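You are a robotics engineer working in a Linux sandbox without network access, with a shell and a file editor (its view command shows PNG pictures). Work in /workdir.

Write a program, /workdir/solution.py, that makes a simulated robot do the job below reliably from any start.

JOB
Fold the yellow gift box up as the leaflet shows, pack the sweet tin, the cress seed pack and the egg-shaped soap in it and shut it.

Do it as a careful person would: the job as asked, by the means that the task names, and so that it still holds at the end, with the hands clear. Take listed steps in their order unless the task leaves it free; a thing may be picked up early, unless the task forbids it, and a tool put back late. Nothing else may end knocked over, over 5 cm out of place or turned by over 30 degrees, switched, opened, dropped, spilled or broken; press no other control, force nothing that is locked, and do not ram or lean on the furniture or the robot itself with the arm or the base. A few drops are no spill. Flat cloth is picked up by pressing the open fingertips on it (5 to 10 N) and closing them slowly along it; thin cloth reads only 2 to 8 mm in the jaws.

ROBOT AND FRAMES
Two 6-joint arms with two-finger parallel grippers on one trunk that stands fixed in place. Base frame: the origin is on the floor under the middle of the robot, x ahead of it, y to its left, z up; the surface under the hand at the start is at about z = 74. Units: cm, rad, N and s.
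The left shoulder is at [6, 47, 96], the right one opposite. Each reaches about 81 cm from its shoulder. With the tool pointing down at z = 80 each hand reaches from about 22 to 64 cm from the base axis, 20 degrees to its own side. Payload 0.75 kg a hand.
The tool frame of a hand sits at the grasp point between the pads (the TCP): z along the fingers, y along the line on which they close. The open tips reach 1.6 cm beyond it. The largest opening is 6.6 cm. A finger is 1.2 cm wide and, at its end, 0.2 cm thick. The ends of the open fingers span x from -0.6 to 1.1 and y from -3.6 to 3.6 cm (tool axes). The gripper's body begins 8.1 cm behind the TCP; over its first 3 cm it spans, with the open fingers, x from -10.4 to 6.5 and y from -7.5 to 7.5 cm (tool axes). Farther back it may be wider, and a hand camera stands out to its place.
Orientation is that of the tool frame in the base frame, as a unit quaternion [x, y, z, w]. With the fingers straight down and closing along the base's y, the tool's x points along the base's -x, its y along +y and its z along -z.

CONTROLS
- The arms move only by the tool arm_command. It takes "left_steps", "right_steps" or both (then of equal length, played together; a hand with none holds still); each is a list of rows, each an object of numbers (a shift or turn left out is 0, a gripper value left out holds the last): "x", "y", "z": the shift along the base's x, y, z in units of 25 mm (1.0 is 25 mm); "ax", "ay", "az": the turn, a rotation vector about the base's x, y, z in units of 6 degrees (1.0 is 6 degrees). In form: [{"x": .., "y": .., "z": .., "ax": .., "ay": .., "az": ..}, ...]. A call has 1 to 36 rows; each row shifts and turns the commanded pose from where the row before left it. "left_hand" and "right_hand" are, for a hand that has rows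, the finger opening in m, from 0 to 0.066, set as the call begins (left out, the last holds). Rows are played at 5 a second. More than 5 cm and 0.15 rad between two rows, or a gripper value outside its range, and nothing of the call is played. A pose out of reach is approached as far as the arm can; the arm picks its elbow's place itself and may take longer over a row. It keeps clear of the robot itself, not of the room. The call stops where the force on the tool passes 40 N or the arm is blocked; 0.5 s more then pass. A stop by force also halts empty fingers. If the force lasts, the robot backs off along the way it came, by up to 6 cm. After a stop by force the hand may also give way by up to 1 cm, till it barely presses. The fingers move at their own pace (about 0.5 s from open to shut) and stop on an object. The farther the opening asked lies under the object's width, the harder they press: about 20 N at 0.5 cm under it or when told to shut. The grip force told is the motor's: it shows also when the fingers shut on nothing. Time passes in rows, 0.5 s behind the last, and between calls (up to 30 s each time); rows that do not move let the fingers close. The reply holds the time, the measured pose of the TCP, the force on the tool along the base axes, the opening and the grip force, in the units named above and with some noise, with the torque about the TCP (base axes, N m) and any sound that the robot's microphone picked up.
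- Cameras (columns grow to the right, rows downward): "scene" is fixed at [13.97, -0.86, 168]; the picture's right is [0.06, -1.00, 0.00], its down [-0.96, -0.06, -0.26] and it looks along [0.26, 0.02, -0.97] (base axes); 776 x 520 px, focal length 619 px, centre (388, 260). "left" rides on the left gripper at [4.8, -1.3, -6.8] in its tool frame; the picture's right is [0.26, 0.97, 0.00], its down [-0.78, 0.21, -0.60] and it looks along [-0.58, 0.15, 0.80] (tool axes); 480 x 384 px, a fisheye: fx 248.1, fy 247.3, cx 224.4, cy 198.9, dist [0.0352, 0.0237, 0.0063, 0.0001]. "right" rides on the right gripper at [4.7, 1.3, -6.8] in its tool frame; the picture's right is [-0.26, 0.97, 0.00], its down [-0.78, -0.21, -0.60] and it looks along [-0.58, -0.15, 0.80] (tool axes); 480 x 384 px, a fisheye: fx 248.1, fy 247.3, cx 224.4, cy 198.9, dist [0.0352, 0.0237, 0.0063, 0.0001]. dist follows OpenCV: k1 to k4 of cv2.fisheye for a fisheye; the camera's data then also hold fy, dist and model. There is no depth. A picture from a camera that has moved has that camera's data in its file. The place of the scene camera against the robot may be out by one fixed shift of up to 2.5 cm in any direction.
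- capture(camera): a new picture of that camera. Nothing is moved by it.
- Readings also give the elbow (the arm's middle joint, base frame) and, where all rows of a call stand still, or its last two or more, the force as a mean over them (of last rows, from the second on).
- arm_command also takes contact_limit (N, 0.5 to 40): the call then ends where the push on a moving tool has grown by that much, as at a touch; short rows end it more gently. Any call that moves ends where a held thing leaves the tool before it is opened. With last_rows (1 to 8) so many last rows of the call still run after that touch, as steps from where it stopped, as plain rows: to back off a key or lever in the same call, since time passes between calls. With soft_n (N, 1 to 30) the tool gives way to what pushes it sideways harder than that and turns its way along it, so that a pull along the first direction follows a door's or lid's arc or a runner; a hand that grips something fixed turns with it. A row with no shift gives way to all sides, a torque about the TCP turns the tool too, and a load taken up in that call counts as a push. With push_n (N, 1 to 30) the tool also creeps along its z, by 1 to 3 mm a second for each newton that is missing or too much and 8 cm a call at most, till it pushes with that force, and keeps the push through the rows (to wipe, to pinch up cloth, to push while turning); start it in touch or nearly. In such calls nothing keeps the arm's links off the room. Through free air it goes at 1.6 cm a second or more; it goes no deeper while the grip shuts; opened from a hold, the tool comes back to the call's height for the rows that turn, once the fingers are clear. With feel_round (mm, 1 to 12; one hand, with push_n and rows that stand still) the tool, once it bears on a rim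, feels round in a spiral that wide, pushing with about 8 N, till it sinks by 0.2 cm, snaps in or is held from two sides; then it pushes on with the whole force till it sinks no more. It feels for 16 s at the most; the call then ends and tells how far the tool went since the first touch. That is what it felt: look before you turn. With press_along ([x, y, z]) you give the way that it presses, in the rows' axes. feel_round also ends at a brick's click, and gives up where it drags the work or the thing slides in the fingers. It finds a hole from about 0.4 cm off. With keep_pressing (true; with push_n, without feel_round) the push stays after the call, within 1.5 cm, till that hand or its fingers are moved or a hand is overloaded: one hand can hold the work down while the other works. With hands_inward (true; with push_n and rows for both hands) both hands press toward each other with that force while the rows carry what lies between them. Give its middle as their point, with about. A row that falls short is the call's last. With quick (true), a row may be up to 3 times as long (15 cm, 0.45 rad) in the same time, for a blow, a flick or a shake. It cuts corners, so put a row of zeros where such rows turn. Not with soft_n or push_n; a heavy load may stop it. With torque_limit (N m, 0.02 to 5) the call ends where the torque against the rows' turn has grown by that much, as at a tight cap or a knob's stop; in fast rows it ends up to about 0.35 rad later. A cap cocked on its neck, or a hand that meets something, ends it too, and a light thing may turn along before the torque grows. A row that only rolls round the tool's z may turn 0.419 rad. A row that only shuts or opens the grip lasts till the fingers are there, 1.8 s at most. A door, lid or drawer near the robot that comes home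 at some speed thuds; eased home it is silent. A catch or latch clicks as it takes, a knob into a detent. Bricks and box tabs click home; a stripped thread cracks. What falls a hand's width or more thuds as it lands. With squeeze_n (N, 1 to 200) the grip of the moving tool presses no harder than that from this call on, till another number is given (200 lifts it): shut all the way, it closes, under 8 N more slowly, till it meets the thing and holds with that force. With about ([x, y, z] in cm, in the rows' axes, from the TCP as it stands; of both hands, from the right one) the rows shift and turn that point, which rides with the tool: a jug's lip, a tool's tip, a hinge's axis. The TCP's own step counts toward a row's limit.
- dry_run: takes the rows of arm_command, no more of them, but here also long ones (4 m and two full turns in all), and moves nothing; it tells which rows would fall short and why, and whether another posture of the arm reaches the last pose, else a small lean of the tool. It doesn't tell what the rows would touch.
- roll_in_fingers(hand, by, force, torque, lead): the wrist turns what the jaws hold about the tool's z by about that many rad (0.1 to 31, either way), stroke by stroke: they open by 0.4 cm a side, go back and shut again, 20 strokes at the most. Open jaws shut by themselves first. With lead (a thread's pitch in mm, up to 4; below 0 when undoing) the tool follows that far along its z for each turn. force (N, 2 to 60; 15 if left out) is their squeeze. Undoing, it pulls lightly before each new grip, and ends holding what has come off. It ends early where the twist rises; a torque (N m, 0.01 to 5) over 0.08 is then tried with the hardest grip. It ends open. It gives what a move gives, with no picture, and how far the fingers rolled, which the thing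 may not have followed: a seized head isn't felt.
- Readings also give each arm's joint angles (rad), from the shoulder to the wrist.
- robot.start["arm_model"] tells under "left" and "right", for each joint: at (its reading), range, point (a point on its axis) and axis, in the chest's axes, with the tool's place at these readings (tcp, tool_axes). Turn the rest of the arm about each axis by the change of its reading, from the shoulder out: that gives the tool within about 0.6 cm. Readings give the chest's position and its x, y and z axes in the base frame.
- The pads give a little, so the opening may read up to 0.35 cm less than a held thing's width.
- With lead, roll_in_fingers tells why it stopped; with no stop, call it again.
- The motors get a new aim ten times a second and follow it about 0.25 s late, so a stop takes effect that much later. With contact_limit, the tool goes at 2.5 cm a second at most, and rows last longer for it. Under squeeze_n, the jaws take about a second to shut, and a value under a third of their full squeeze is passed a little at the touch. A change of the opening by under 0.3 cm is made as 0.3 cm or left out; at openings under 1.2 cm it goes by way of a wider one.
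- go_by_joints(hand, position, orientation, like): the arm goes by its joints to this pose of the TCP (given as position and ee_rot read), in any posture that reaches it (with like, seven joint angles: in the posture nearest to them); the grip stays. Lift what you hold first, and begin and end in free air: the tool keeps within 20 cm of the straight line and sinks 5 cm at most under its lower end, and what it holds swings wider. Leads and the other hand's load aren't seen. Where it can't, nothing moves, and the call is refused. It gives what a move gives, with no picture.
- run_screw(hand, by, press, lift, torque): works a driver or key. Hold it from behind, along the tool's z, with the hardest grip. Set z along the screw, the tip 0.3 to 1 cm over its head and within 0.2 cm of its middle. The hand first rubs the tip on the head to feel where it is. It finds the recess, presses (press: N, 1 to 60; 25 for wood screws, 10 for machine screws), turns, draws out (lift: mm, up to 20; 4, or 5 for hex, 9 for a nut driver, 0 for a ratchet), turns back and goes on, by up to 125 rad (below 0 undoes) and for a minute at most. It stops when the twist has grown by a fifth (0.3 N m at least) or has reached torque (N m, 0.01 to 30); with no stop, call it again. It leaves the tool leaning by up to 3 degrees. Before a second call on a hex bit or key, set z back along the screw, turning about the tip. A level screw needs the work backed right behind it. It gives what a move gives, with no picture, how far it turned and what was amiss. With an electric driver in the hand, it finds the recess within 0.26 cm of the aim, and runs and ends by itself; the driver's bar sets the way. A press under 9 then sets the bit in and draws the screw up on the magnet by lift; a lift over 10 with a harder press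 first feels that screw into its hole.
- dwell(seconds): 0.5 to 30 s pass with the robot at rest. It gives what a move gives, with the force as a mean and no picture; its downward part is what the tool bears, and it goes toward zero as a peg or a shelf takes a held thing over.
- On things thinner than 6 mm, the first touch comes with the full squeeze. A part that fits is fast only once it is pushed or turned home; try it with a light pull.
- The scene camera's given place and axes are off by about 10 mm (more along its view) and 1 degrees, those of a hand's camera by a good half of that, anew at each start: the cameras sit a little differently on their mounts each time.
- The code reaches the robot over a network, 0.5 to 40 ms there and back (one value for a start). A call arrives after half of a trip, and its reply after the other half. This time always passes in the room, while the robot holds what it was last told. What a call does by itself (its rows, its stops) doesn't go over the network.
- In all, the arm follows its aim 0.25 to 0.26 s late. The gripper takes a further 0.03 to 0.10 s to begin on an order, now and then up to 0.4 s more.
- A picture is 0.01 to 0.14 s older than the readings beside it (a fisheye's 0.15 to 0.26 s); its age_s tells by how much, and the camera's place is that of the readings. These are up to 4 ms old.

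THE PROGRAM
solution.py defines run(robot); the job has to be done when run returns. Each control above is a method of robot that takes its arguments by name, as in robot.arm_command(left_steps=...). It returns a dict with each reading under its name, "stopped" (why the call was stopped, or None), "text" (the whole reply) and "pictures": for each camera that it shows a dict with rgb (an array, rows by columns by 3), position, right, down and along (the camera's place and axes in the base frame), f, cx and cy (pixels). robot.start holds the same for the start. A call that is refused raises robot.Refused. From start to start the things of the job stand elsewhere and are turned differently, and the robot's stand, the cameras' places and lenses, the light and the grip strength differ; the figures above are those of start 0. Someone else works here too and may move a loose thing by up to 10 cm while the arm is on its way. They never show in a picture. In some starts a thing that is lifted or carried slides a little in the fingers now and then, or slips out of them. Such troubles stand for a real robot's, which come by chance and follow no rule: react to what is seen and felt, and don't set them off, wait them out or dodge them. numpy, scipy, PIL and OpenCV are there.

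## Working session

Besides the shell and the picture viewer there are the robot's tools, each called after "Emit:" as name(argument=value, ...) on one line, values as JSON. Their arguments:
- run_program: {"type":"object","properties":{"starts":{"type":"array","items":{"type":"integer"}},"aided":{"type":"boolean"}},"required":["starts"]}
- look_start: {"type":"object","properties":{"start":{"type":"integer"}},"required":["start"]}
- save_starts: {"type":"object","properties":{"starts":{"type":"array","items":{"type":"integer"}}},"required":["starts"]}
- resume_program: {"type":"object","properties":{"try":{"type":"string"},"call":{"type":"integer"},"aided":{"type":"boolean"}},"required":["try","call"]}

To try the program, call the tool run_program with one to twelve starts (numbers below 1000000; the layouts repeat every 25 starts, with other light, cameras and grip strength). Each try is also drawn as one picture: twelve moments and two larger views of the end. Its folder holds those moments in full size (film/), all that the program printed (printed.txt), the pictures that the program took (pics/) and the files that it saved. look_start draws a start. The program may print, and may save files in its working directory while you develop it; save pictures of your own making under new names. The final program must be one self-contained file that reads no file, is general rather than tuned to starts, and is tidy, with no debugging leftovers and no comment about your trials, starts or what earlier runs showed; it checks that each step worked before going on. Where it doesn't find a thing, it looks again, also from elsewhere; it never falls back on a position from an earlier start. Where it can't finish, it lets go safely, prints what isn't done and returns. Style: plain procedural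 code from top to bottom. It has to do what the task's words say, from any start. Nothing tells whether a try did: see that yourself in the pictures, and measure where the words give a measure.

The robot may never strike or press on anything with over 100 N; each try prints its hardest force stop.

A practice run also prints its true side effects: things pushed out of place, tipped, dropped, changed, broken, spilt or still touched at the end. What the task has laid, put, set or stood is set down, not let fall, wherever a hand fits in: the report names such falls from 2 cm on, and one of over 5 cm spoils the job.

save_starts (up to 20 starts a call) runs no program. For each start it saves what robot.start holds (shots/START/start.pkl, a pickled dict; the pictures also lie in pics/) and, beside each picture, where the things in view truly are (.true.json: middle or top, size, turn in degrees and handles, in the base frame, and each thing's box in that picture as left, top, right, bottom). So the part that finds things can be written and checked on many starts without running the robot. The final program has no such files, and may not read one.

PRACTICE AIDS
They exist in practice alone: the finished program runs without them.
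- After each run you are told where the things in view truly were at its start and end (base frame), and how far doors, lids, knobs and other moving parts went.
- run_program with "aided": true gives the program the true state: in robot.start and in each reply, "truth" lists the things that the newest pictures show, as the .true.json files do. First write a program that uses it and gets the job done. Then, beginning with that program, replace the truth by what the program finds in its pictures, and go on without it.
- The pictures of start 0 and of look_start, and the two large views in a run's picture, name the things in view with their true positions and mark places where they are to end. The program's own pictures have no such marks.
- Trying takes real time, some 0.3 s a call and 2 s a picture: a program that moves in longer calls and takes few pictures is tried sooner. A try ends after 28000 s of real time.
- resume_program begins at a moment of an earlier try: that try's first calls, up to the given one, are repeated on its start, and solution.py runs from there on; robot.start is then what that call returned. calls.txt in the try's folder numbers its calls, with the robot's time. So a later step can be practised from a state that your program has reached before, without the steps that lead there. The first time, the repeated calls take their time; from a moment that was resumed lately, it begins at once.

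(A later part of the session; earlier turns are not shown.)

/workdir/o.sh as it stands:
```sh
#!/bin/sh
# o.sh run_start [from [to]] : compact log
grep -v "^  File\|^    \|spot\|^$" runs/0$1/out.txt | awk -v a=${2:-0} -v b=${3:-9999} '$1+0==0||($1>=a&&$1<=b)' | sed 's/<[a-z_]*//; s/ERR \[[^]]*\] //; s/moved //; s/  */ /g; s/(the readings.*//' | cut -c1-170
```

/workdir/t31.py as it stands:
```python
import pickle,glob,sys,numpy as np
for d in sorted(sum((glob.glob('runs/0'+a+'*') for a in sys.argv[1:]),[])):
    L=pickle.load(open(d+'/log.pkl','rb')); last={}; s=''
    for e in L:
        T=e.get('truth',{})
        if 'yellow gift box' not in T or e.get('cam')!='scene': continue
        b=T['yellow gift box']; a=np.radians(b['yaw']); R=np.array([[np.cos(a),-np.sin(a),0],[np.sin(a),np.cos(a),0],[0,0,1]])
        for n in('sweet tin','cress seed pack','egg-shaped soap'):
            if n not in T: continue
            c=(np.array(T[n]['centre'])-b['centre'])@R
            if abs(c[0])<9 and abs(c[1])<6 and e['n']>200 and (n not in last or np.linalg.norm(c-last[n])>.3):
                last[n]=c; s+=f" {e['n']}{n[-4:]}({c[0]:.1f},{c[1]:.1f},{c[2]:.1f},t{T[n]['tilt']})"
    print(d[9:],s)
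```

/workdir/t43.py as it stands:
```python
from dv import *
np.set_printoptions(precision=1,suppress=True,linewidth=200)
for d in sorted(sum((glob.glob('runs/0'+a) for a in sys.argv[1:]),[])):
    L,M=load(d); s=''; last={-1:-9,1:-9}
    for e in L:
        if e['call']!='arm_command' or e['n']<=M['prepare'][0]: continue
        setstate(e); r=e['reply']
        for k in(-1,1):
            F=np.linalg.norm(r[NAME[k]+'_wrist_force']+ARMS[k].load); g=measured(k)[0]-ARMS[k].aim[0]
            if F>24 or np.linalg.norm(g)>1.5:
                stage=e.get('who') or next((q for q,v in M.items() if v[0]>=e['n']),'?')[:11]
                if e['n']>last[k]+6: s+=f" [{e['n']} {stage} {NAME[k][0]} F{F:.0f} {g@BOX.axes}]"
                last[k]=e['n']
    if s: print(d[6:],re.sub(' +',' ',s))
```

Emit:
run_program(starts=[38,40,46,47,48,49,26,27,30,35], aided=true)

```text
start 38: the program ran to its end; ended at 868 s after 463 calls; force stops 0; side effects: none; picture: runs/059_start38/film.png
truly, at the start (base frame, cm): yellow gift box middle [40.2, -9.6, 74.1], turned -64.0 degrees; sweet tin middle [40.4, 20.3, 74.9], turned 137.0 degrees; yellow gift box inside top [40.5, -9.4, 74.2], turned -64.0 degrees; cress seed pack middle [31.3, 17.3, 74.9], turned -10.0 degrees; egg-shaped soap middle [61.6, -29.1, 74.9], turned 120.0 degrees; yellow gift box front wall middle [33.3, -12.9, 74.1], turned to 0.0 degrees (shut 90.0, open 0.0); yellow gift box right front ear middle [38.0, -22.3, 74.1], turned to -0.0 degrees (shut 90.0, open 0.0); yellow gift box right outer wall middle [45.1, -19.6, 74.1], turned to -0.0 degrees (shut 90.0, open 0.0); yellow gift box right wall top middle [46.3, -22.2, 74.1], turned to -0.0 degrees (shut 90.0, open 0.0); yellow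 gift box right inner wall middle [47.5, -24.6, 74.1], turned to -0.0 degrees (shut 90.0, open 0.0); yellow gift box right back ear middle [51.6, -15.7, 74.1], turned to 0.0 degrees (shut 90.0, open 0.0); yellow gift box back wall middle [47.1, -6.2, 74.1], turned to -0.0 degrees (shut 90.0, open 0.0); yellow gift box left front ear middle [28.8, -3.4, 74.1], turned to -0.0 degrees (shut 90.0, open 0.0); yellow gift box left outer wall middle [35.2, 0.5, 74.1], turned to -0.0 degrees (shut 90.0, open 0.0); yellow gift box left wall top middle [34.0, 3.0, 74.1], turned to -0.0 degrees (shut 90.0, open 0.0); yellow gift box left inner wall middle [32.8, 5.5, 74.1], turned to -0.0 degrees (shut 90.0, open 0.0)
truly, at the end (base frame, cm): yellow gift box inside top [37.9, 6.8, 74.2], turned -96.0 degrees; yellow gift box left wall top middle [38.4, 15.1, 79.3], turned to 94.9 degrees (shut 90.0, open 0.0); yellow gift box left outer wall middle [38.4, 15.4, 76.7], turned to 89.5 degrees (shut 90.0, open 0.0); yellow gift box left lid wing middle [38.2, 14.5, 77.2], turned to 91.0 degrees (shut 90.0, open 0.0); yellow gift box left inner wall middle [38.3, 14.9, 76.7], turned to 84.3 degrees (shut 90.0, open 0.0); yellow gift box lid middle [37.5, 6.8, 79.1], turned to 90.9 degrees (shut 90.0, open 0.0); yellow gift box front wall middle [32.4, 7.3, 76.7], turned to 89.2 degrees (shut 90.0, open 0.0); yellow gift box tuck flap middle [32.6, 7.3, 76.6], turned to 88.6 degrees (shut 90.0, open 0.0); yellow gift box back wall middle [42.6, 6.3, 76.7], turned to 91.3 degrees (shut 90.0, open 0.0)
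truly, parts that move: yellow gift box front wall turns from 90 (shut) to 0 (open) degrees: 0 at the start, 0 to 165.3 on the way, 89.2 at the end; yellow gift box right front ear turns from 90 (shut) to 0 (open) degrees: -0 at the start, -73.3 to 172 on the way, 89.4 at the end; yellow gift box right outer wall turns from 90 (shut) to 0 (open) degrees: -0 at the start, -0 to 90.5 on the way, 89.5 at the end; yellow gift box right wall top turns from 90 (shut) to 0 (open) degrees: -0 at the start, -0 to 103.5 on the way, 90.4 at the end; yellow gift box right inner wall turns from 90 (shut) to 0 (open) degrees: -0 at the start, -0 to 106 on the way, 88.7 at the end; yellow gift box right back ear turns from 90 (shut) to 0 (open) degrees: 0 at the start, -5.5 to 172 on the way, 89.5 at the end; yellow gift box back wall turns from 90 (shut) to 0 (open) degrees: -0 at the start, -0.1 to 92.3 on the way, 91.3 at the end; yellow gift box left front ear turns from 90 (shut) to 0 (open) degrees: -0 at the start, -73.3 to 172 on the way, 89.4 at the end

start 40: the program ran to its end; ended at 877 s after 493 calls; force stops 0; side effects: none; picture: runs/059_start40/film.png
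truly, at the start (base frame, cm): yellow gift box middle [35.8, -3.3, 74.1], turned -89.0 degrees; sweet tin middle [44.0, 24.6, 74.9], turned 118.0 degrees; yellow gift box inside top [36.2, -3.3, 74.2], turned -89.0 degrees; cress seed pack middle [55.8, 22.8, 74.9], turned -39.0 degrees; egg-shaped soap middle [47.0, -27.7, 74.9], turned 1.0 degrees; yellow gift box right outer wall middle [36.1, -14.5, 74.1], turned to -0.0 degrees (shut 90.0, open 0.0); yellow gift box right wall top middle [36.1, -17.4, 74.1], turned to -0.0 degrees (shut 90.0, open 0.0); yellow gift box right inner wall middle [36.2, -20.1, 74.1], turned to -0.0 degrees (shut 90.0, open 0.0); yellow gift box right back ear middle [43.6, -13.7, 74.1], turned to 0.0 degrees (shut 90.0, open 0.0); yellow gift box right front ear middle [28.5, -14.0, 74.1], turned to -0.0 degrees (shut 90.0, open 0.0); yellow gift box left inner wall middle [35.5, 13.4, 74.1], turned to -0.0 degrees (shut 90.0, open 0.0); yellow gift box left wall top middle [35.5, 10.7, 74.1], turned to -0.0 degrees (shut 90.0, open 0.0); yellow gift box back wall middle [43.5, -3.2, 74.1], turned to -0.0 degrees (shut 90.0, open 0.0); yellow gift box right lid wing middle [51.5, -12.7, 74.1], turned to 0.0 degrees (shut 90.0, open 0.0); yellow gift box left outer wall middle [35.6, 7.9, 74.1], turned to -0.0 degrees (shut 90.0, open 0.0); yellow gift box front wall middle [28.2, -3.5, 74.1], turned to 0.0 degrees (shut 90.0, open 0.0)
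truly, at the end (base frame, cm): yellow gift box inside top [37.8, 6.5, 74.2], turned -97.0 degrees; yellow gift box left wall top middle [38.4, 14.8, 79.3], turned to 95.3 degrees (shut 90.0, open 0.0); yellow gift box left outer wall middle [38.4, 15.1, 76.7], turned to 89.5 degrees (shut 90.0, open 0.0); yellow gift box left lid wing middle [38.2, 14.2, 77.2], turned to 90.9 degrees (shut 90.0, open 0.0); yellow gift box left inner wall middle [38.4, 14.5, 76.7], turned to 83.9 degrees (shut 90.0, open 0.0); yellow gift box lid middle [37.4, 6.5, 79.1], turned to 90.9 degrees (shut 90.0, open 0.0); yellow gift box front wall middle [32.3, 7.1, 76.7], turned to 89.2 degrees (shut 90.0, open 0.0); yellow gift box tuck flap middle [32.5, 7.1, 76.6], turned to 88.6 degrees (shut 90.0, open 0.0); yellow gift box back wall middle [42.4, 5.9, 76.7], turned to 91.3 degrees (shut 90.0, open 0.0)
truly, parts that move: yellow gift box right outer wall turns from 90 (shut) to 0 (open) degrees: -0 at the start, -0 to 90.5 on the way, 89.5 at the end; yellow gift box right wall top turns from 90 (shut) to 0 (open) degrees: -0 at the start, -0 to 103.4 on the way, 94.6 at the end; yellow gift box right inner wall turns from 90 (shut) to 0 (open) degrees: -0 at the start, -0 to 108.9 on the way, 84.6 at the end; yellow gift box right back ear turns from 90 (shut) to 0 (open) degrees: 0 at the start, -5 to 172.1 on the way, 89.5 at the end; yellow gift box right front ear turns from 90 (shut) to 0 (open) degrees: -0 at the start, -74.8 to 172 on the way, 89.4 at the end; yellow gift box left inner wall turns from 90 (shut) to 0 (open) degrees: -0 at the start, -0 to 107.3 on the way, 83.9 at the end; yellow gift box left wall top turns from 90 (shut) to 0 (open) degrees: -0 at the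 start, -0 to 103.4 on the way, 95.3 at the end; yellow gift box back wall turns from 90 (shut) to 0 (open) degrees: -0 at the start, -0 to 92.3 on the way, 91.3 at the end

start 46: the program ran to its end; ended at 879 s after 483 calls; force stops 0; side effects: none; picture: runs/059_start46/film.png
truly, at the start (base frame, cm): yellow gift box middle [34.7, 10.4, 74.1], turned -109.0 degrees; sweet tin middle [41.0, 25.4, 75.1], turned -23.0 degrees; yellow gift box inside top [35.1, 10.3, 74.2], turned -109.0 degrees; cress seed pack middle [62.3, 13.9, 74.9], turned 121.0 degrees; egg-shaped soap middle [52.5, -23.2, 74.9], turned 179.0 degrees; yellow gift box right wall top middle [30.2, -2.8, 74.1], turned to -0.0 degrees (shut 90.0, open 0.0); yellow gift box right back ear middle [38.4, -2.0, 74.1], turned to 0.0 degrees (shut 90.0, open 0.0); yellow gift box right outer wall middle [31.1, -0.1, 74.1], turned to -0.0 degrees (shut 90.0, open 0.0); yellow gift box right inner wall middle [29.3, -5.4, 74.1], turned to -0.0 degrees (shut 90.0, open 0.0); yellow gift box right lid wing middle [46.2, -3.7, 74.1], turned to 0.0 degrees (shut 90.0, open 0.0); yellow gift box right front ear middle [24.2, 2.9, 74.1], turned to -0.0 degrees (shut 90.0, open 0.0); yellow gift box back wall middle [42.0, 8.0, 74.1], turned to -0.0 degrees (shut 90.0, open 0.0); yellow gift box left front ear middle [31.0, 22.9, 74.1], turned to -0.0 degrees (shut 90.0, open 0.0); yellow gift box left wall top middle [39.2, 23.7, 74.1], turned to 0.0 degrees (shut 90.0, open 0.0); yellow gift box left outer wall middle [38.3, 21.0, 74.1], turned to -0.0 degrees (shut 90.0, open 0.0); yellow gift box left inner wall middle [40.1, 26.3, 74.1], turned to 0.0 degrees (shut 90.0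, open 0.0)
truly, at the end (base frame, cm): yellow gift box inside top [37.1, 6.8, 74.2], turned -95.0 degrees; yellow gift box left wall top middle [37.5, 15.2, 79.3], turned to 95.2 degrees (shut 90.0, open 0.0); yellow gift box left outer wall middle [37.5, 15.4, 76.7], turned to 89.5 degrees (shut 90.0, open 0.0); yellow gift box left lid wing middle [37.3, 14.5, 77.2], turned to 90.7 degrees (shut 90.0, open 0.0); yellow gift box left inner wall middle [37.4, 14.9, 76.7], turned to 83.9 degrees (shut 90.0, open 0.0); yellow gift box lid middle [36.7, 6.8, 79.1], turned to 90.7 degrees (shut 90.0, open 0.0); yellow gift box front wall middle [31.6, 7.3, 76.7], turned to 89.0 degrees (shut 90.0, open 0.0); yellow gift box tuck flap middle [31.8, 7.3, 76.6], turned to 88.9 degrees (shut 90.0, open 0.0); yellow gift box back wall middle [41.7, 6.4, 76.7], turned to 91.4 degrees (shut 90.0, open 0.0)
truly, parts that move: yellow gift box right wall top turns from 90 (shut) to 0 (open) degrees: -0 at the start, -0.1 to 103.6 on the way, 90.1 at the end; yellow gift box right back ear turns from 90 (shut) to 0 (open) degrees: 0 at the start, -4.9 to 172 on the way, 89.5 at the end; yellow gift box right outer wall turns from 90 (shut) to 0 (open) degrees: -0 at the start, -0.4 to 90.5 on the way, 89.5 at the end; yellow gift box right inner wall turns from 90 (shut) to 0 (open) degrees: -0 at the start, -0 to 106 on the way, 89.1 at the end; yellow gift box right lid wing turns from 90 (shut) to 0 (open) degrees: 0 at the start, 0 to 172 on the way, 90.6 at the end; yellow gift box right front ear turns from 90 (shut) to 0 (open) degrees: -0 at the start, -71 to 172 on the way, 89.4 at the end; yellow gift box back wall turns from 90 (shut) to 0 (open) degrees: -0 at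 the start, -0 to 92.7 on the way, 91.4 at the end; yellow gift box left front ear turns from 90 (shut) to 0 (open) degrees: -0 at the start, -71 to 172 on the way, 89.4 at the end

start 47: the program ran to its end; ended at 838 s after 457 calls; force stops 0; side effects: none; picture: runs/059_start47/film.png
truly, at the start (base frame, cm): yellow gift box middle [30.6, -1.0, 74.1], turned -111.0 degrees; sweet tin middle [41.0, 28.1, 74.9], turned 35.0 degrees; yellow gift box inside top [31.0, -1.1, 74.2], turned -111.0 degrees; cress seed pack middle [48.8, 14.4, 74.9], turned 172.0 degrees; egg-shaped soap middle [39.8, -24.1, 74.9], turned 104.0 degrees; yellow gift box right back ear middle [33.8, -13.5, 74.1], turned to 0.0 degrees (shut 90.0, open 0.0); yellow gift box right outer wall middle [26.5, -11.4, 74.1], turned to -0.0 degrees (shut 90.0, open 0.0); yellow gift box back wall middle [37.8, -3.8, 74.1], turned to -0.0 degrees (shut 90.0, open 0.0); yellow gift box right lid wing middle [41.5, -15.6, 74.1], turned to 0.0 degrees (shut 90.0, open 0.0); yellow gift box right wall top middle [25.5, -14.0, 74.1], turned to -0.0 degrees (shut 90.0, open 0.0); yellow gift box right inner wall middle [24.5, -16.6, 74.1], turned to -0.0 degrees (shut 90.0, open 0.0); yellow gift box lid middle [44.9, -6.6, 74.1], turned to -0.0 degrees (shut 90.0, open 0.0); yellow gift box right front ear middle [19.8, -8.0, 74.1], turned to -0.0 degrees (shut 90.0, open 0.0); yellow gift box left inner wall middle [36.8, 14.7, 74.1], turned to -0.0 degrees (shut 90.0, open 0.0); yellow gift box left front ear middle [27.5, 11.6, 74.1], turned to -0.0 degrees (shut 90.0, open 0.0); yellow gift box left wall top middle [35.8, 12.1, 74.1], turned to -0.0 degrees (shut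 90.0, open 0.0)
truly, at the end (base frame, cm): yellow gift box inside top [38.4, 7.8, 74.2], turned -94.0 degrees; yellow gift box left wall top middle [38.5, 16.2, 79.3], turned to 88.9 degrees (shut 90.0, open 0.0); yellow gift box left outer wall middle [38.5, 16.4, 76.7], turned to 89.5 degrees (shut 90.0, open 0.0); yellow gift box left lid wing middle [38.4, 15.6, 77.2], turned to 90.2 degrees (shut 90.0, open 0.0); yellow gift box left inner wall middle [38.5, 15.9, 76.8], turned to 90.3 degrees (shut 90.0, open 0.0); yellow gift box lid middle [38.0, 7.8, 79.1], turned to 90.6 degrees (shut 90.0, open 0.0); yellow gift box front wall middle [32.8, 8.2, 76.7], turned to 89.0 degrees (shut 90.0, open 0.0); yellow gift box tuck flap middle [33.0, 8.2, 76.6], turned to 88.9 degrees (shut 90.0, open 0.0); yellow gift box back wall middle [43.0, 7.5, 76.7], turned to 91.4 degrees (shut 90.0, open 0.0)
truly, parts that move: yellow gift box right back ear turns from 90 (shut) to 0 (open) degrees: 0 at the start, -7.4 to 172 on the way, 89.5 at the end; yellow gift box right outer wall turns from 90 (shut) to 0 (open) degrees: -0 at the start, -0 to 90.5 on the way, 89.5 at the end; yellow gift box back wall turns from 90 (shut) to 0 (open) degrees: -0 at the start, -0 to 91.5 on the way, 91.4 at the end; yellow gift box right lid wing turns from 90 (shut) to 0 (open) degrees: 0 at the start, 0 to 172 on the way, 90.6 at the end; yellow gift box right wall top turns from 90 (shut) to 0 (open) degrees: -0 at the start, -0 to 103.3 on the way, 90.2 at the end; yellow gift box right inner wall turns from 90 (shut) to 0 (open) degrees: -0 at the start, -0 to 105.5 on the way, 89 at the end; yellow gift box lid turns from 90 (shut) to 0 (open) degrees: -0 at the start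, -0.2 to 90.9 on the way, 90.6 at the end; yellow gift box right front ear turns from 90 (shut) to 0 (open) degrees: -0 at the start, -56.9 to 172 on the way, 89.4 at the end

start 48: the program ran to its end; ended at 839 s after 451 calls; force stops 0; side effects: none; picture: runs/059_start48/film.png
truly, at the start (base frame, cm): yellow gift box middle [30.8, -9.7, 74.1], turned -106.0 degrees; sweet tin middle [27.4, 20.5, 74.9], turned 145.0 degrees; yellow gift box inside top [31.2, -9.8, 74.2], turned -106.0 degrees; cress seed pack middle [36.0, 22.0, 74.9], turned -175.0 degrees; egg-shaped soap middle [38.0, -38.2, 74.9], turned -75.0 degrees; yellow gift box right back ear middle [35.1, -21.9, 74.1], turned to 0.0 degrees (shut 90.0, open 0.0); yellow gift box right lid wing middle [42.9, -23.3, 74.1], turned to 0.0 degrees (shut 90.0, open 0.0); yellow gift box back wall middle [38.2, -11.9, 74.1], turned to -0.0 degrees (shut 90.0, open 0.0); yellow gift box lid middle [45.5, -14.0, 74.1], turned to -0.0 degrees (shut 90.0, open 0.0); yellow gift box right outer wall middle [27.7, -20.5, 74.1], turned to -0.0 degrees (shut 90.0, open 0.0); yellow gift box right wall top middle [26.9, -23.2, 74.1], turned to -0.0 degrees (shut 90.0, open 0.0); yellow gift box right inner wall middle [26.1, -25.8, 74.1], turned to -0.0 degrees (shut 90.0, open 0.0); yellow gift box left inner wall middle [35.5, 6.4, 74.1], turned to -0.0 degrees (shut 90.0, open 0.0); yellow gift box left wall top middle [34.7, 3.8, 74.1], turned to -0.0 degrees (shut 90.0, open 0.0); yellow gift box tuck flap middle [52.4, -16.0, 74.1], turned to -0.0 degrees (shut 90.0, open 0.0); yellow gift box left outer wall middle [33.9, 1.0, 74.1], turned to -0.0 degrees (shut 90.0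, open 0.0)
truly, at the end (base frame, cm): yellow gift box inside top [36.9, 8.0, 74.2], turned -94.0 degrees; yellow gift box left wall top middle [37.1, 16.3, 79.3], turned to 95.2 degrees (shut 90.0, open 0.0); yellow gift box left outer wall middle [37.1, 16.6, 76.7], turned to 89.5 degrees (shut 90.0, open 0.0); yellow gift box left lid wing middle [37.0, 15.7, 77.2], turned to 90.6 degrees (shut 90.0, open 0.0); yellow gift box left inner wall middle [37.1, 16.1, 76.7], turned to 84.0 degrees (shut 90.0, open 0.0); yellow gift box lid middle [36.5, 8.0, 79.1], turned to 90.9 degrees (shut 90.0, open 0.0); yellow gift box front wall middle [31.4, 8.3, 76.7], turned to 89.2 degrees (shut 90.0, open 0.0); yellow gift box tuck flap middle [31.6, 8.3, 76.6], turned to 88.6 degrees (shut 90.0, open 0.0); yellow gift box back wall middle [41.6, 7.6, 76.7], turned to 91.2 degrees (shut 90.0, open 0.0)
truly, parts that move: yellow gift box right back ear turns from 90 (shut) to 0 (open) degrees: 0 at the start, -5.7 to 172 on the way, 89.5 at the end; yellow gift box right lid wing turns from 90 (shut) to 0 (open) degrees: 0 at the start, 0 to 172 on the way, 92.4 at the end; yellow gift box back wall turns from 90 (shut) to 0 (open) degrees: -0 at the start, -0 to 92.1 on the way, 91.2 at the end; yellow gift box lid turns from 90 (shut) to 0 (open) degrees: -0 at the start, -0.2 to 91.1 on the way, 90.9 at the end; yellow gift box right outer wall turns from 90 (shut) to 0 (open) degrees: -0 at the start, -0 to 90.5 on the way, 89.5 at the end; yellow gift box right wall top turns from 90 (shut) to 0 (open) degrees: -0 at the start, -0 to 103.2 on the way, 90.6 at the end; yellow gift box right inner wall turns from 90 (shut) to 0 (open) degrees: -0 at the start, -0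 to 106.5 on the way, 88.6 at the end; yellow gift box left inner wall turns from 90 (shut) to 0 (open) degrees: -0 at the start, -0 to 108.2 on the way, 84 at the end

start 49: the program ran to its end; ended at 871 s after 480 calls; force stops 0; side effects: none; picture: runs/059_start49/film.png
truly, at the start (base frame, cm): yellow gift box middle [34.4, -8.1, 74.1], turned -98.0 degrees; sweet tin middle [26.8, 13.1, 74.9], turned 146.0 degrees; yellow gift box inside top [34.8, -8.2, 74.2], turned -98.0 degrees; cress seed pack middle [55.0, 7.9, 74.9], turned -71.0 degrees; egg-shaped soap middle [40.4, -34.8, 74.9], turned -67.0 degrees; yellow gift box right back ear middle [40.5, -19.6, 74.1], turned to 0.0 degrees (shut 90.0, open 0.0); yellow gift box left wall top middle [36.3, 5.8, 74.1], turned to -0.0 degrees (shut 90.0, open 0.0); yellow gift box right inner wall middle [32.2, -24.8, 74.1], turned to -0.0 degrees (shut 90.0, open 0.0); yellow gift box left outer wall middle [36.0, 3.0, 74.1], turned to -0.0 degrees (shut 90.0, open 0.0); yellow gift box right wall top middle [32.5, -22.0, 74.1], turned to -0.0 degrees (shut 90.0, open 0.0); yellow gift box left inner wall middle [36.7, 8.5, 74.1], turned to -0.0 degrees (shut 90.0, open 0.0); yellow gift box right outer wall middle [32.9, -19.2, 74.1], turned to -0.0 degrees (shut 90.0, open 0.0); yellow gift box right lid wing middle [48.4, -19.8, 74.1], turned to 0.0 degrees (shut 90.0, open 0.0); yellow gift box left front ear middle [28.4, 3.4, 74.1], turned to -0.0 degrees (shut 90.0, open 0.0); yellow gift box left back ear middle [43.3, 1.3, 74.1], turned to 0.0 degrees (shut 90.0, open 0.0); yellow gift box back wall middle [42.1, -9.2, 74.1], turned to -0.0 degrees (shut 90.0, open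 0.0)
truly, at the end (base frame, cm): yellow gift box inside top [38.5, 7.2, 74.2], turned -96.0 degrees; yellow gift box left wall top middle [39.1, 15.6, 79.3], turned to 95.3 degrees (shut 90.0, open 0.0); yellow gift box left outer wall middle [39.1, 15.8, 76.7], turned to 89.5 degrees (shut 90.0, open 0.0); yellow gift box left lid wing middle [38.9, 14.9, 77.2], turned to 90.5 degrees (shut 90.0, open 0.0); yellow gift box left inner wall middle [39.0, 15.3, 76.7], turned to 83.9 degrees (shut 90.0, open 0.0); yellow gift box lid middle [38.1, 7.2, 79.1], turned to 90.8 degrees (shut 90.0, open 0.0); yellow gift box front wall middle [33.0, 7.8, 76.7], turned to 89.0 degrees (shut 90.0, open 0.0); yellow gift box tuck flap middle [33.2, 7.8, 76.6], turned to 88.8 degrees (shut 90.0, open 0.0); yellow gift box back wall middle [43.1, 6.7, 76.7], turned to 91.4 degrees (shut 90.0, open 0.0)
truly, parts that move: yellow gift box right back ear turns from 90 (shut) to 0 (open) degrees: 0 at the start, -6.4 to 172 on the way, 89.5 at the end; yellow gift box left wall top turns from 90 (shut) to 0 (open) degrees: -0 at the start, -0.1 to 103.1 on the way, 95.3 at the end; yellow gift box right inner wall turns from 90 (shut) to 0 (open) degrees: -0 at the start, -0 to 108.5 on the way, 84.5 at the end; yellow gift box left outer wall turns from 90 (shut) to 0 (open) degrees: -0 at the start, -0 to 90.5 on the way, 89.5 at the end; yellow gift box right wall top turns from 90 (shut) to 0 (open) degrees: -0 at the start, -0 to 103.5 on the way, 94.7 at the end; yellow gift box left inner wall turns from 90 (shut) to 0 (open) degrees: -0 at the start, -0 to 106.9 on the way, 83.9 at the end; yellow gift box right outer wall turns from 90 (shut) to 0 (open) degrees: -0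 at the start, -0 to 90.5 on the way, 89.5 at the end; yellow gift box right lid wing turns from 90 (shut) to 0 (open) degrees: 0 at the start, 0 to 172 on the way, 91.7 at the end

start 26: the program ran to its end; ended at 993 s after 558 calls; force stops 0; side effects: none; picture: runs/059_start26/film.png
truly, at the start (base frame, cm): yellow gift box middle [29.3, -13.2, 74.1], turned -67.0 degrees; sweet tin middle [35.6, 13.5, 74.9], turned 12.0 degrees; yellow gift box inside top [29.7, -13.0, 74.2], turned -67.0 degrees; cress seed pack middle [32.6, 22.7, 74.9], turned -89.0 degrees; egg-shaped soap middle [43.2, -31.6, 74.9], turned -1.0 degrees; yellow gift box right inner wall middle [35.8, -28.6, 74.1], turned to -0.0 degrees (shut 90.0, open 0.0); yellow gift box right wall top middle [34.8, -26.1, 74.1], turned to -0.0 degrees (shut 90.0, open 0.0); yellow gift box right outer wall middle [33.7, -23.5, 74.1], turned to -0.0 degrees (shut 90.0, open 0.0); yellow gift box right back ear middle [40.3, -20.0, 74.1], turned to 0.0 degrees (shut 90.0, open 0.0); yellow gift box right front ear middle [26.5, -25.8, 74.1], turned to -0.0 degrees (shut 90.0, open 0.0); yellow gift box right lid wing middle [47.3, -16.1, 74.1], turned to 0.0 degrees (shut 90.0, open 0.0); yellow gift box back wall middle [36.4, -10.2, 74.1], turned to -0.0 degrees (shut 90.0, open 0.0); yellow gift box left lid wing middle [39.8, 1.7, 74.1], turned to 0.0 degrees (shut 90.0, open 0.0); yellow gift box left back ear middle [32.1, -0.5, 74.1], turned to 0.0 degrees (shut 90.0, open 0.0); yellow gift box front wall middle [22.2, -16.2, 74.1], turned to 0.0 degrees (shut 90.0, open 0.0); yellow gift box lid middle [43.4, -7.2, 74.1], turned to -0.0 degrees (shut 90.0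, open 0.0)
truly, at the end (base frame, cm): yellow gift box middle [37.6, 6.9, 74.1], turned -94.0 degrees; yellow gift box inside top [38.0, 6.8, 74.2], turned -94.0 degrees; yellow gift box left wall top middle [38.2, 15.2, 79.3], turned to 87.4 degrees (shut 90.0, open 0.0); yellow gift box left outer wall middle [38.2, 15.4, 76.7], turned to 89.5 degrees (shut 90.0, open 0.0); yellow gift box left lid wing middle [38.1, 14.6, 77.2], turned to 90.8 degrees (shut 90.0, open 0.0); yellow gift box left inner wall middle [38.2, 14.9, 76.8], turned to 91.8 degrees (shut 90.0, open 0.0); yellow gift box lid middle [37.6, 6.9, 79.1], turned to 90.4 degrees (shut 90.0, open 0.0); yellow gift box front wall middle [32.5, 7.2, 76.7], turned to 89.1 degrees (shut 90.0, open 0.0); yellow gift box tuck flap middle [32.7, 7.2, 76.7], turned to 89.1 degrees (shut 90.0, open 0.0); yellow gift box back wall middle [42.6, 6.5, 76.7], turned to 91.4 degrees (shut 90.0, open 0.0)
truly, parts that move: yellow gift box right inner wall turns from 90 (shut) to 0 (open) degrees: -0 at the start, -0 to 107 on the way, 88.3 at the end; yellow gift box right wall top turns from 90 (shut) to 0 (open) degrees: -0 at the start, -0 to 103.7 on the way, 90.9 at the end; yellow gift box right outer wall turns from 90 (shut) to 0 (open) degrees: -0 at the start, -0 to 90.5 on the way, 89.5 at the end; yellow gift box right back ear turns from 90 (shut) to 0 (open) degrees: 0 at the start, -6.1 to 172 on the way, 89.5 at the end; yellow gift box right front ear turns from 90 (shut) to 0 (open) degrees: -0 at the start, -73.7 to 172 on the way, 89.4 at the end; yellow gift box right lid wing turns from 90 (shut) to 0 (open) degrees: 0 at the start, 0 to 172 on the way, 90.5 at the end; yellow gift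 box back wall turns from 90 (shut) to 0 (open) degrees: -0 at the start, -0.1 to 92.9 on the way, 91.4 at the end; yellow gift box left lid wing turns from 90 (shut) to 0 (open) degrees: 0 at the start, 0 to 172 on the way, 90.8 at the end

start 27: the program ran to its end; ended at 870 s after 471 calls; force stops 0; side effects: none; picture: runs/059_start27/film.png
truly, at the start (base frame, cm): yellow gift box middle [36.9, 15.9, 74.1], turned -91.0 degrees; sweet tin middle [52.0, 24.2, 75.1], turned -77.0 degrees; yellow gift box inside top [37.3, 15.9, 74.2], turned -91.0 degrees; cress seed pack middle [45.0, 33.0, 74.9], turned 53.0 degrees; egg-shaped soap middle [43.5, -16.5, 74.9], turned 101.0 degrees; yellow gift box right inner wall middle [36.7, -0.9, 74.1], turned to -0.0 degrees (shut 90.0, open 0.0); yellow gift box right wall top middle [36.8, 1.9, 74.1], turned to -0.0 degrees (shut 90.0, open 0.0); yellow gift box right outer wall middle [36.8, 4.7, 74.1], turned to -0.0 degrees (shut 90.0, open 0.0); yellow gift box right front ear middle [29.3, 5.5, 74.1], turned to -0.0 degrees (shut 90.0, open 0.0); yellow gift box right back ear middle [44.3, 5.3, 74.1], turned to 0.0 degrees (shut 90.0, open 0.0); yellow gift box left inner wall middle [37.2, 32.7, 74.1], turned to 0.0 degrees (shut 90.0, open 0.0); yellow gift box left wall top middle [37.1, 29.9, 74.1], turned to 0.0 degrees (shut 90.0, open 0.0); yellow gift box left outer wall middle [37.1, 27.1, 74.1], turned to 0.0 degrees (shut 90.0, open 0.0); yellow gift box left front ear middle [29.5, 26.5, 74.1], turned to -0.0 degrees (shut 90.0, open 0.0); yellow gift box left back ear middle [44.6, 26.4, 74.1], turned to 0.0 degrees (shut 90.0, open 0.0); yellow gift box front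 wall middle [29.3, 16.0, 74.1], turned to -0.0 degrees (shut 90.0, open 0.0)
truly, at the end (base frame, cm): yellow gift box inside top [37.9, 7.4, 74.2], turned -93.0 degrees; yellow gift box left wall top middle [38.0, 15.8, 79.3], turned to 94.4 degrees (shut 90.0, open 0.0); yellow gift box left outer wall middle [38.0, 16.0, 76.7], turned to 89.5 degrees (shut 90.0, open 0.0); yellow gift box left lid wing middle [37.9, 15.1, 77.2], turned to 90.4 degrees (shut 90.0, open 0.0); yellow gift box left inner wall middle [38.0, 15.5, 76.7], turned to 84.8 degrees (shut 90.0, open 0.0); yellow gift box lid middle [37.5, 7.4, 79.1], turned to 90.6 degrees (shut 90.0, open 0.0); yellow gift box front wall middle [32.4, 7.7, 76.7], turned to 89.1 degrees (shut 90.0, open 0.0); yellow gift box tuck flap middle [32.6, 7.7, 76.7], turned to 88.9 degrees (shut 90.0, open 0.0); yellow gift box back wall middle [42.6, 7.1, 76.7], turned to 91.4 degrees (shut 90.0, open 0.0)
truly, parts that move: yellow gift box right inner wall turns from 90 (shut) to 0 (open) degrees: -0 at the start, -0 to 106.9 on the way, 88.5 at the end; yellow gift box right wall top turns from 90 (shut) to 0 (open) degrees: -0 at the start, -0.1 to 103.3 on the way, 90.7 at the end; yellow gift box right outer wall turns from 90 (shut) to 0 (open) degrees: -0 at the start, -1.6 to 90.5 on the way, 89.5 at the end; yellow gift box right front ear turns from 90 (shut) to 0 (open) degrees: -0 at the start, -59.6 to 172 on the way, 89.4 at the end; yellow gift box right back ear turns from 90 (shut) to 0 (open) degrees: 0 at the start, -5.8 to 172 on the way, 89.4 at the end; yellow gift box left inner wall turns from 90 (shut) to 0 (open) degrees: 0 at the start, 0 to 108.2 on the way, 84.8 at the end;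 yellow gift box left wall top turns from 90 (shut) to 0 (open) degrees: 0 at the start, 0 to 103.2 on the way, 94.4 at the end; yellow gift box left outer wall turns from 90 (shut) to 0 (open) degrees: 0 at the start, 0 to 90.5 on the way, 89.5 at the end

start 30: the program ran to its end; ended at 861 s after 460 calls; force stops 0; side effects: none; picture: runs/059_start30/film.png
truly, at the start (base frame, cm): yellow gift box middle [34.2, 7.5, 74.1], turned -125.0 degrees; sweet tin middle [47.8, 24.9, 74.9], turned -158.0 degrees; yellow gift box inside top [34.6, 7.3, 74.2], turned -125.0 degrees; cress seed pack middle [54.7, 22.3, 74.9], turned -97.0 degrees; egg-shaped soap middle [44.0, -31.7, 74.9], turned -105.0 degrees; yellow gift box right back ear middle [34.3, -5.5, 74.1], turned to 0.0 degrees (shut 90.0, open 0.0); yellow gift box right outer wall middle [27.7, -1.6, 74.1], turned to -0.0 degrees (shut 90.0, open 0.0); yellow gift box right lid wing middle [41.2, -9.3, 74.1], turned to 0.0 degrees (shut 90.0, open 0.0); yellow gift box right wall top middle [26.1, -3.9, 74.1], turned to -0.0 degrees (shut 90.0, open 0.0); yellow gift box back wall middle [40.5, 3.0, 74.1], turned to -0.0 degrees (shut 90.0, open 0.0); yellow gift box right inner wall middle [24.5, -6.2, 74.1], turned to -0.0 degrees (shut 90.0, open 0.0); yellow gift box lid middle [46.7, -1.4, 74.1], turned to -0.0 degrees (shut 90.0, open 0.0); yellow gift box right front ear middle [22.0, 3.3, 74.1], turned to -0.0 degrees (shut 90.0, open 0.0); yellow gift box tuck flap middle [52.6, -5.6, 74.1], turned to -0.0 degrees (shut 90.0, open 0.0); yellow gift box front wall middle [28.0, 11.9, 74.1], turned to 0.0 degrees (shut 90.0, open 0.0); yellow gift box left front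 ear middle [34.2, 20.4, 74.1], turned to -0.0 degrees (shut 90.0, open 0.0)
truly, at the end (base frame, cm): yellow gift box inside top [38.5, 6.9, 74.2], turned -97.0 degrees; yellow gift box left wall top middle [39.1, 15.3, 79.3], turned to 87.1 degrees (shut 90.0, open 0.0); yellow gift box left outer wall middle [39.1, 15.5, 76.7], turned to 89.5 degrees (shut 90.0, open 0.0); yellow gift box left inner wall middle [39.1, 15.0, 76.8], turned to 92.1 degrees (shut 90.0, open 0.0); yellow gift box left lid wing middle [38.9, 14.6, 77.2], turned to 93.8 degrees (shut 90.0, open 0.0); yellow gift box lid middle [38.1, 7.0, 79.1], turned to 91.0 degrees (shut 90.0, open 0.0); yellow gift box front wall middle [33.0, 7.6, 76.7], turned to 89.2 degrees (shut 90.0, open 0.0); yellow gift box tuck flap middle [33.2, 7.6, 76.6], turned to 88.6 degrees (shut 90.0, open 0.0); yellow gift box back wall middle [43.1, 6.4, 76.7], turned to 91.3 degrees (shut 90.0, open 0.0)
truly, parts that move: yellow gift box right back ear turns from 90 (shut) to 0 (open) degrees: 0 at the start, -6.4 to 172 on the way, 89.5 at the end; yellow gift box right outer wall turns from 90 (shut) to 0 (open) degrees: -0 at the start, -0 to 90.5 on the way, 89.5 at the end; yellow gift box right lid wing turns from 90 (shut) to 0 (open) degrees: 0 at the start, 0 to 172 on the way, 90.5 at the end; yellow gift box right wall top turns from 90 (shut) to 0 (open) degrees: -0 at the start, -0 to 103.4 on the way, 89.9 at the end; yellow gift box back wall turns from 90 (shut) to 0 (open) degrees: -0 at the start, -0.2 to 92.4 on the way, 91.3 at the end; yellow gift box right inner wall turns from 90 (shut) to 0 (open) degrees: -0 at the start, -0 to 107 on the way, 89.3 at the end; yellow gift box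 lid turns from 90 (shut) to 0 (open) degrees: -0 at the start, -0.7 to 91.1 on the way, 91 at the end; yellow gift box right front ear turns from 90 (shut) to 0 (open) degrees: -0 at the start, -38.5 to 172 on the way, 89.4 at the end

start 35: the program ran to its end; ended at 1241 s after 674 calls; force stops 0; side effects: none; picture: runs/059_start35/film.png
truly, at the start (base frame, cm): yellow gift box middle [24.3, 8.6, 74.1], turned -98.0 degrees; sweet tin middle [38.8, 30.8, 74.9], turned -180.0 degrees; yellow gift box inside top [24.7, 8.6, 74.2], turned -98.0 degrees; cress seed pack middle [48.5, 22.4, 74.9], turned -132.0 degrees; egg-shaped soap middle [44.7, -17.7, 74.9], turned -87.0 degrees; yellow gift box right back ear middle [30.3, -2.8, 74.1], turned to 0.0 degrees (shut 90.0, open 0.0); yellow gift box right outer wall middle [22.8, -2.5, 74.1], turned to -0.0 degrees (shut 90.0, open 0.0); yellow gift box right wall top middle [22.4, -5.3, 74.1], turned to -0.0 degrees (shut 90.0, open 0.0); yellow gift box left inner wall middle [26.5, 25.3, 74.1], turned to -0.0 degrees (shut 90.0, open 0.0); yellow gift box right inner wall middle [22.0, -8.0, 74.1], turned to -0.0 degrees (shut 90.0, open 0.0); yellow gift box right lid wing middle [38.3, -3.0, 74.1], turned to 0.0 degrees (shut 90.0, open 0.0); yellow gift box back wall middle [31.9, 7.6, 74.1], turned to -0.0 degrees (shut 90.0, open 0.0); yellow gift box left wall top middle [26.1, 22.5, 74.1], turned to -0.0 degrees (shut 90.0, open 0.0); yellow gift box right front ear middle [15.4, -0.8, 74.1], turned to -0.0 degrees (shut 90.0, open 0.0); yellow gift box left back ear middle [33.1, 18.1, 74.1], turned to 0.0 degrees (shut 90.0, open 0.0); yellow gift box lid middle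 [39.4, 6.6, 74.1], turned to -0.0 degrees (shut 90.0, open 0.0)
truly, at the end (base frame, cm): yellow gift box inside top [38.8, 6.5, 74.2], turned -96.0 degrees; yellow gift box left wall top middle [39.3, 14.9, 79.3], turned to 87.3 degrees (shut 90.0, open 0.0); yellow gift box left outer wall middle [39.3, 15.1, 76.7], turned to 89.5 degrees (shut 90.0, open 0.0); yellow gift box left lid wing middle [39.2, 14.3, 77.2], turned to 91.0 degrees (shut 90.0, open 0.0); yellow gift box left inner wall middle [39.3, 14.6, 76.8], turned to 91.9 degrees (shut 90.0, open 0.0); yellow gift box lid middle [38.4, 6.6, 79.1], turned to 90.9 degrees (shut 90.0, open 0.0); yellow gift box front wall middle [33.3, 7.1, 76.7], turned to 89.1 degrees (shut 90.0, open 0.0); yellow gift box tuck flap middle [33.5, 7.1, 76.6], turned to 88.6 degrees (shut 90.0, open 0.0); yellow gift box back wall middle [43.5, 6.0, 76.7], turned to 91.3 degrees (shut 90.0, open 0.0)
truly, parts that move: yellow gift box right back ear turns from 90 (shut) to 0 (open) degrees: 0 at the start, -5.5 to 172 on the way, 89.4 at the end; yellow gift box right outer wall turns from 90 (shut) to 0 (open) degrees: -0 at the start, -0 to 90.5 on the way, 89.5 at the end; yellow gift box right wall top turns from 90 (shut) to 0 (open) degrees: -0 at the start, -0 to 103.5 on the way, 90.3 at the end; yellow gift box left inner wall turns from 90 (shut) to 0 (open) degrees: -0 at the start, -0 to 106.5 on the way, 91.9 at the end; yellow gift box right inner wall turns from 90 (shut) to 0 (open) degrees: -0 at the start, -0 to 106 on the way, 88.9 at the end; yellow gift box right lid wing turns from 90 (shut) to 0 (open) degrees: 0 at the start, 0 to 172 on the way, 90.3 at the end; yellow gift box back wall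 turns from 90 (shut) to 0 (open) degrees: -0 at the start, -0 to 93.6 on the way, 91.3 at the end; yellow gift box left wall top turns from 90 (shut) to 0 (open) degrees: -0 at the start, -0 to 103.6 on the way, 87.3 at the end
```

```bash
cd /workdir; python t31.py 59; python t43.py $(ls runs | grep ^059 | sed 's/^0//') | cut -c1-200 | head -70
```

```text
start26  419 tin(0.0,1.9,1.0,t0) 445pack(-4.5,-1.2,1.0,t0) 464soap(4.3,-1.1,1.0,t0)
start27  348 tin(0.0,2.2,1.0,t0) 367pack(-4.5,-1.1,1.0,t0) 394soap(4.4,-1.2,1.0,t0)
start30  337 tin(-0.0,2.3,1.0,t0) 363pack(-4.6,-0.8,1.0,t0) 383soap(4.1,-0.5,1.0,t0) 391pack(-4.7,-1.1,1.0,t0) 451soap(4.2,-0.8,1.0,t0)
start35  532 tin(0.4,1.9,1.0,t0) 577pack(-4.8,-0.8,1.0,t0) 597soap(4.3,-1.2,1.0,t0)
start38  334 tin(0.2,2.0,1.0,t0) 360pack(-4.8,-0.9,1.0,t0) 386soap(4.1,-0.9,1.0,t0) 412soap(4.2,-0.6,1.0,t0)
start40  376 tin(0.0,2.1,1.0,t0) 395pack(-4.9,-1.0,1.0,t0) 416soap(4.2,-1.2,1.0,t0)
start46  354 tin(0.1,2.3,1.0,t0) 380pack(-4.6,-1.0,1.0,t0) 406soap(4.1,-0.9,1.0,t0)
start47  328 tin(0.1,1.9,1.0,t0) 354pack(-4.7,-1.0,1.0,t0) 380soap(4.3,-1.2,1.0,t0)
start48  328 tin(0.3,2.2,1.0,t0) 354pack(-4.6,-0.5,1.0,t0) 374soap(4.3,-1.2,1.0,t0)
start49  346 tin(0.4,2.2,1.0,t0) 372pack(-4.1,-1.1,1.0,t0) 403soap(4.3,-0.8,1.0,t0) 429 tin(0.5,2.5,1.0,t0)
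59_start26  [129 pry_back_ear r F13 [-1.9 -0.8 0.4]] [147 pry_back_ear r F13 [-1.9 -0.7 0.4]] [162 pry_back_ear r F13 [-2. -0.7 0.3]] [176 pry_back_ear r F12 [-1.7 -0.8 0.2]] [207 pry_back_ear r F12 [
59_start27  [141 pry_back_ear r F12 [-1.9 -0.7 0.4]] [156 pry_back_ear r F12 [-2. -0.7 0.4]]
59_start30  [143 pry_back_ear r F11 [-2. -0.7 0.5]]
59_start35  [138 pry_back_ear r F12 [-2. -0.9 0.4]] [155 pry_back_ear r F11 [-1.7 -1. 0.3]] [173 pry_back_ear r F11 [-1.8 -1. 0.2]] [188 pry_back_ear r F13 [-1.6 -1. 0.2]] [217 pry_back_ear r F12 [-2.
59_start38  [143 pry_back_ear r F11 [-1.9 -0.7 0.4]]
59_start40  [142 pry_back_ear r F12 [-2. -0.8 0.3]] [160 pry_back_ear r F12 [-2. -0.8 0.2]] [175 pry_back_ear r F12 [-1.8 -0.8 0.1]]
59_start46  [141 pry_back_ear r F12 [-2. -0.7 0.4]] [159 pry_back_ear r F8 [-1.7 0.3 1.5]]
59_start47  [148 pry_back_ear r F9 [-1.5 0.1 1.3]]
59_start48  [140 pry_back_ear r F10 [-1.7 -0.5 0.5]]
59_start49  [134 pry_back_ear r F12 [-1.9 -0.8 0.4]] [149 pry_back_ear r F12 [-1.7 -0.6 0.3]] [383 pack r F2 [15.2 -1.5 0. ]]
```

```bash
cd /workdir && ./o.sh 59_start35 0 420 | cut -c1-130
```

```text
49 == mark prepare t 144.4
106 == mark clear_table t 273.2
111 hold_blank [709, 710] at [23.2 9.5] -96 [-0.4 0.5 1. ] tilt 0 
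127 hold_blank [745, 745] at [28.6 -5.7] -90 [0.1 0.3 0.5] tilt 0 
132 hold_blank [433, 433] at [28.7 -5.8] -89 [ 0.1 -0.2 0.2] tilt 0 
136 lag pry_ 0.2
144 grip_back_ear [409, 409] at [28.7 -5.9] -89 [ 0. -0. 0.1] tilt 0 
146 lag grip 0.1
149 pinch grip_back_ear 0.0
154 lag pry_ 0.3
162 grip_back_ear [408, 408] at [28.8 -5.8] -89 [0. 0. 0.] tilt 0 
164 lag grip 0.1
167 pinch grip_back_ear 0.0
172 lag pry_ 0.3
180 grip_back_ear [413, 412] at [28.8 -5.9] -89 [ 0. -0. 0.] tilt 0 
182 lag grip 0.9
187 lag pry_ 0.2
195 grip_back_ear [411, 411] at [28.8 -5.9] -89 [ 0. -0. 0.1] tilt 0 
197 lag grip 0.9
206 hold_blank [756, 756] at [28.8 -5.9] -89 [0. 0. 0.3] tilt 0 
211 hold_blank [420, 420] at [28.8 -5.9] -89 [ 0. -0.1 0.1] tilt 0 
215 lag pry_ 0.3
223 grip_back_ear [412, 412] at [28.9 -5.9] -89 [ 0. -0. -0.] tilt 0 
225 lag grip 0.9
230 lag pry_ 0.3
238 grip_back_ear [425, 425] at [28.9 -5.9] -89 [ 0. -0. 0.] tilt 0 
240 lag grip 0.1
243 pinch grip_back_ear 0.0
248 lag pry_ 0.4
256 grip_back_ear [442, 443] at [29. -5.8] -88 [0.1 0.1 0.2] tilt 0 
258 lag grip 0.9
263 lag pry_ 0.3
271 grip_back_ear [433, 433] at [29. -5.8] -88 [0.1 0. 0.2] tilt 0 
273 lag grip 0.9
282 hold_blank [768, 768] at [29. -5.8] -88 [-0. 0. 0.] tilt 0 
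287 hold_blank [440, 440] at [29.1 -5.9] -88 [ 0.1 -0.1 0.1] tilt 0 
291 lag pry_ 0.2
299 grip_back_ear [448, 448] at [29.1 -6. ] -88 [ 0. -0. 0.1] tilt 0 
301 lag grip 0.0
304 pinch grip_back_ear 0.0
309 lag pry_ 0.3
317 grip_back_ear [450, 450] at [29.1 -6. ] -88 [ 0. -0. 0.1] tilt 0 
319 lag grip 0.9
324 lag pry_ 0.2
332 grip_back_ear [439, 440] at [29.2 -6. ] -88 [ 0. -0. 0.1] tilt 0 
334 lag grip 0.9
339 lag pry_ 0.3
347 grip_back_ear [460, 461] at [29.2 -6. ] -88 [0. 0. 0.1] tilt 0 rbe=34 
349 lag grip 0.0
352 pinch grip_back_ear 0.12
356 bear raise_back_wall 1 [9.89 5.21 2.26] [9.89 5.26 2.23]
358 pinch raise_back_wall 0.12
363 raise_back_wall [335, 335] at [29.3 -5.8] -88 [ 0.1 0.2 -0.2] tilt 1 B=89 
363 == mark raise_back_wall t 703.2
366 bear slide_box 2 [-6.13 5.04 3.8 ] [-6.24 5.09 3.17]
369 slide_box [476, 476] at [39. 0.8] -78 [ 0. -0.2 0.4] tilt 0 rbe=7 
373 pinch lift_front_wall 0.12
379 bear lift_front_wall 2 [-6.44 5.11 3.45] [-6.38 5.14 3.17]
382 lift_front_wall [397, 397] at [39. 0.9] -78 [-0. 0.1 -0.7] tilt 0 F=47 seenF49
382 == mark lift_front_wall t 739.0
391 overfold -21.0 165
394 == mark crease_front_wall t 766.1
396 fold_right_side [473, 472] at [39.4 0.7] -77 [ 0.3 -0.2 1.7] tilt 0 F=98 lfe=-39 seenF88
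400 squeezed 0.39
404 fold_ear [501, 500] at [39.3 0.7] -77 [-0. -0. -0.1] tilt 0 rbe=92 seenF88
408 squeezed 0.32
412 fold_ear [521, 521] at [39.5 1. ] -77 [ 0.2 0.3 -0.6] tilt 0 F=89 seenF87
415 bear slide_box 2 [-6.52 4.85 3.36] [-6.41 4.86 3.15]
418 slide_box [493, 493] at [37.7 0.1] -85 [-0.3 0.1 -0.3] tilt 0 seenF91
```

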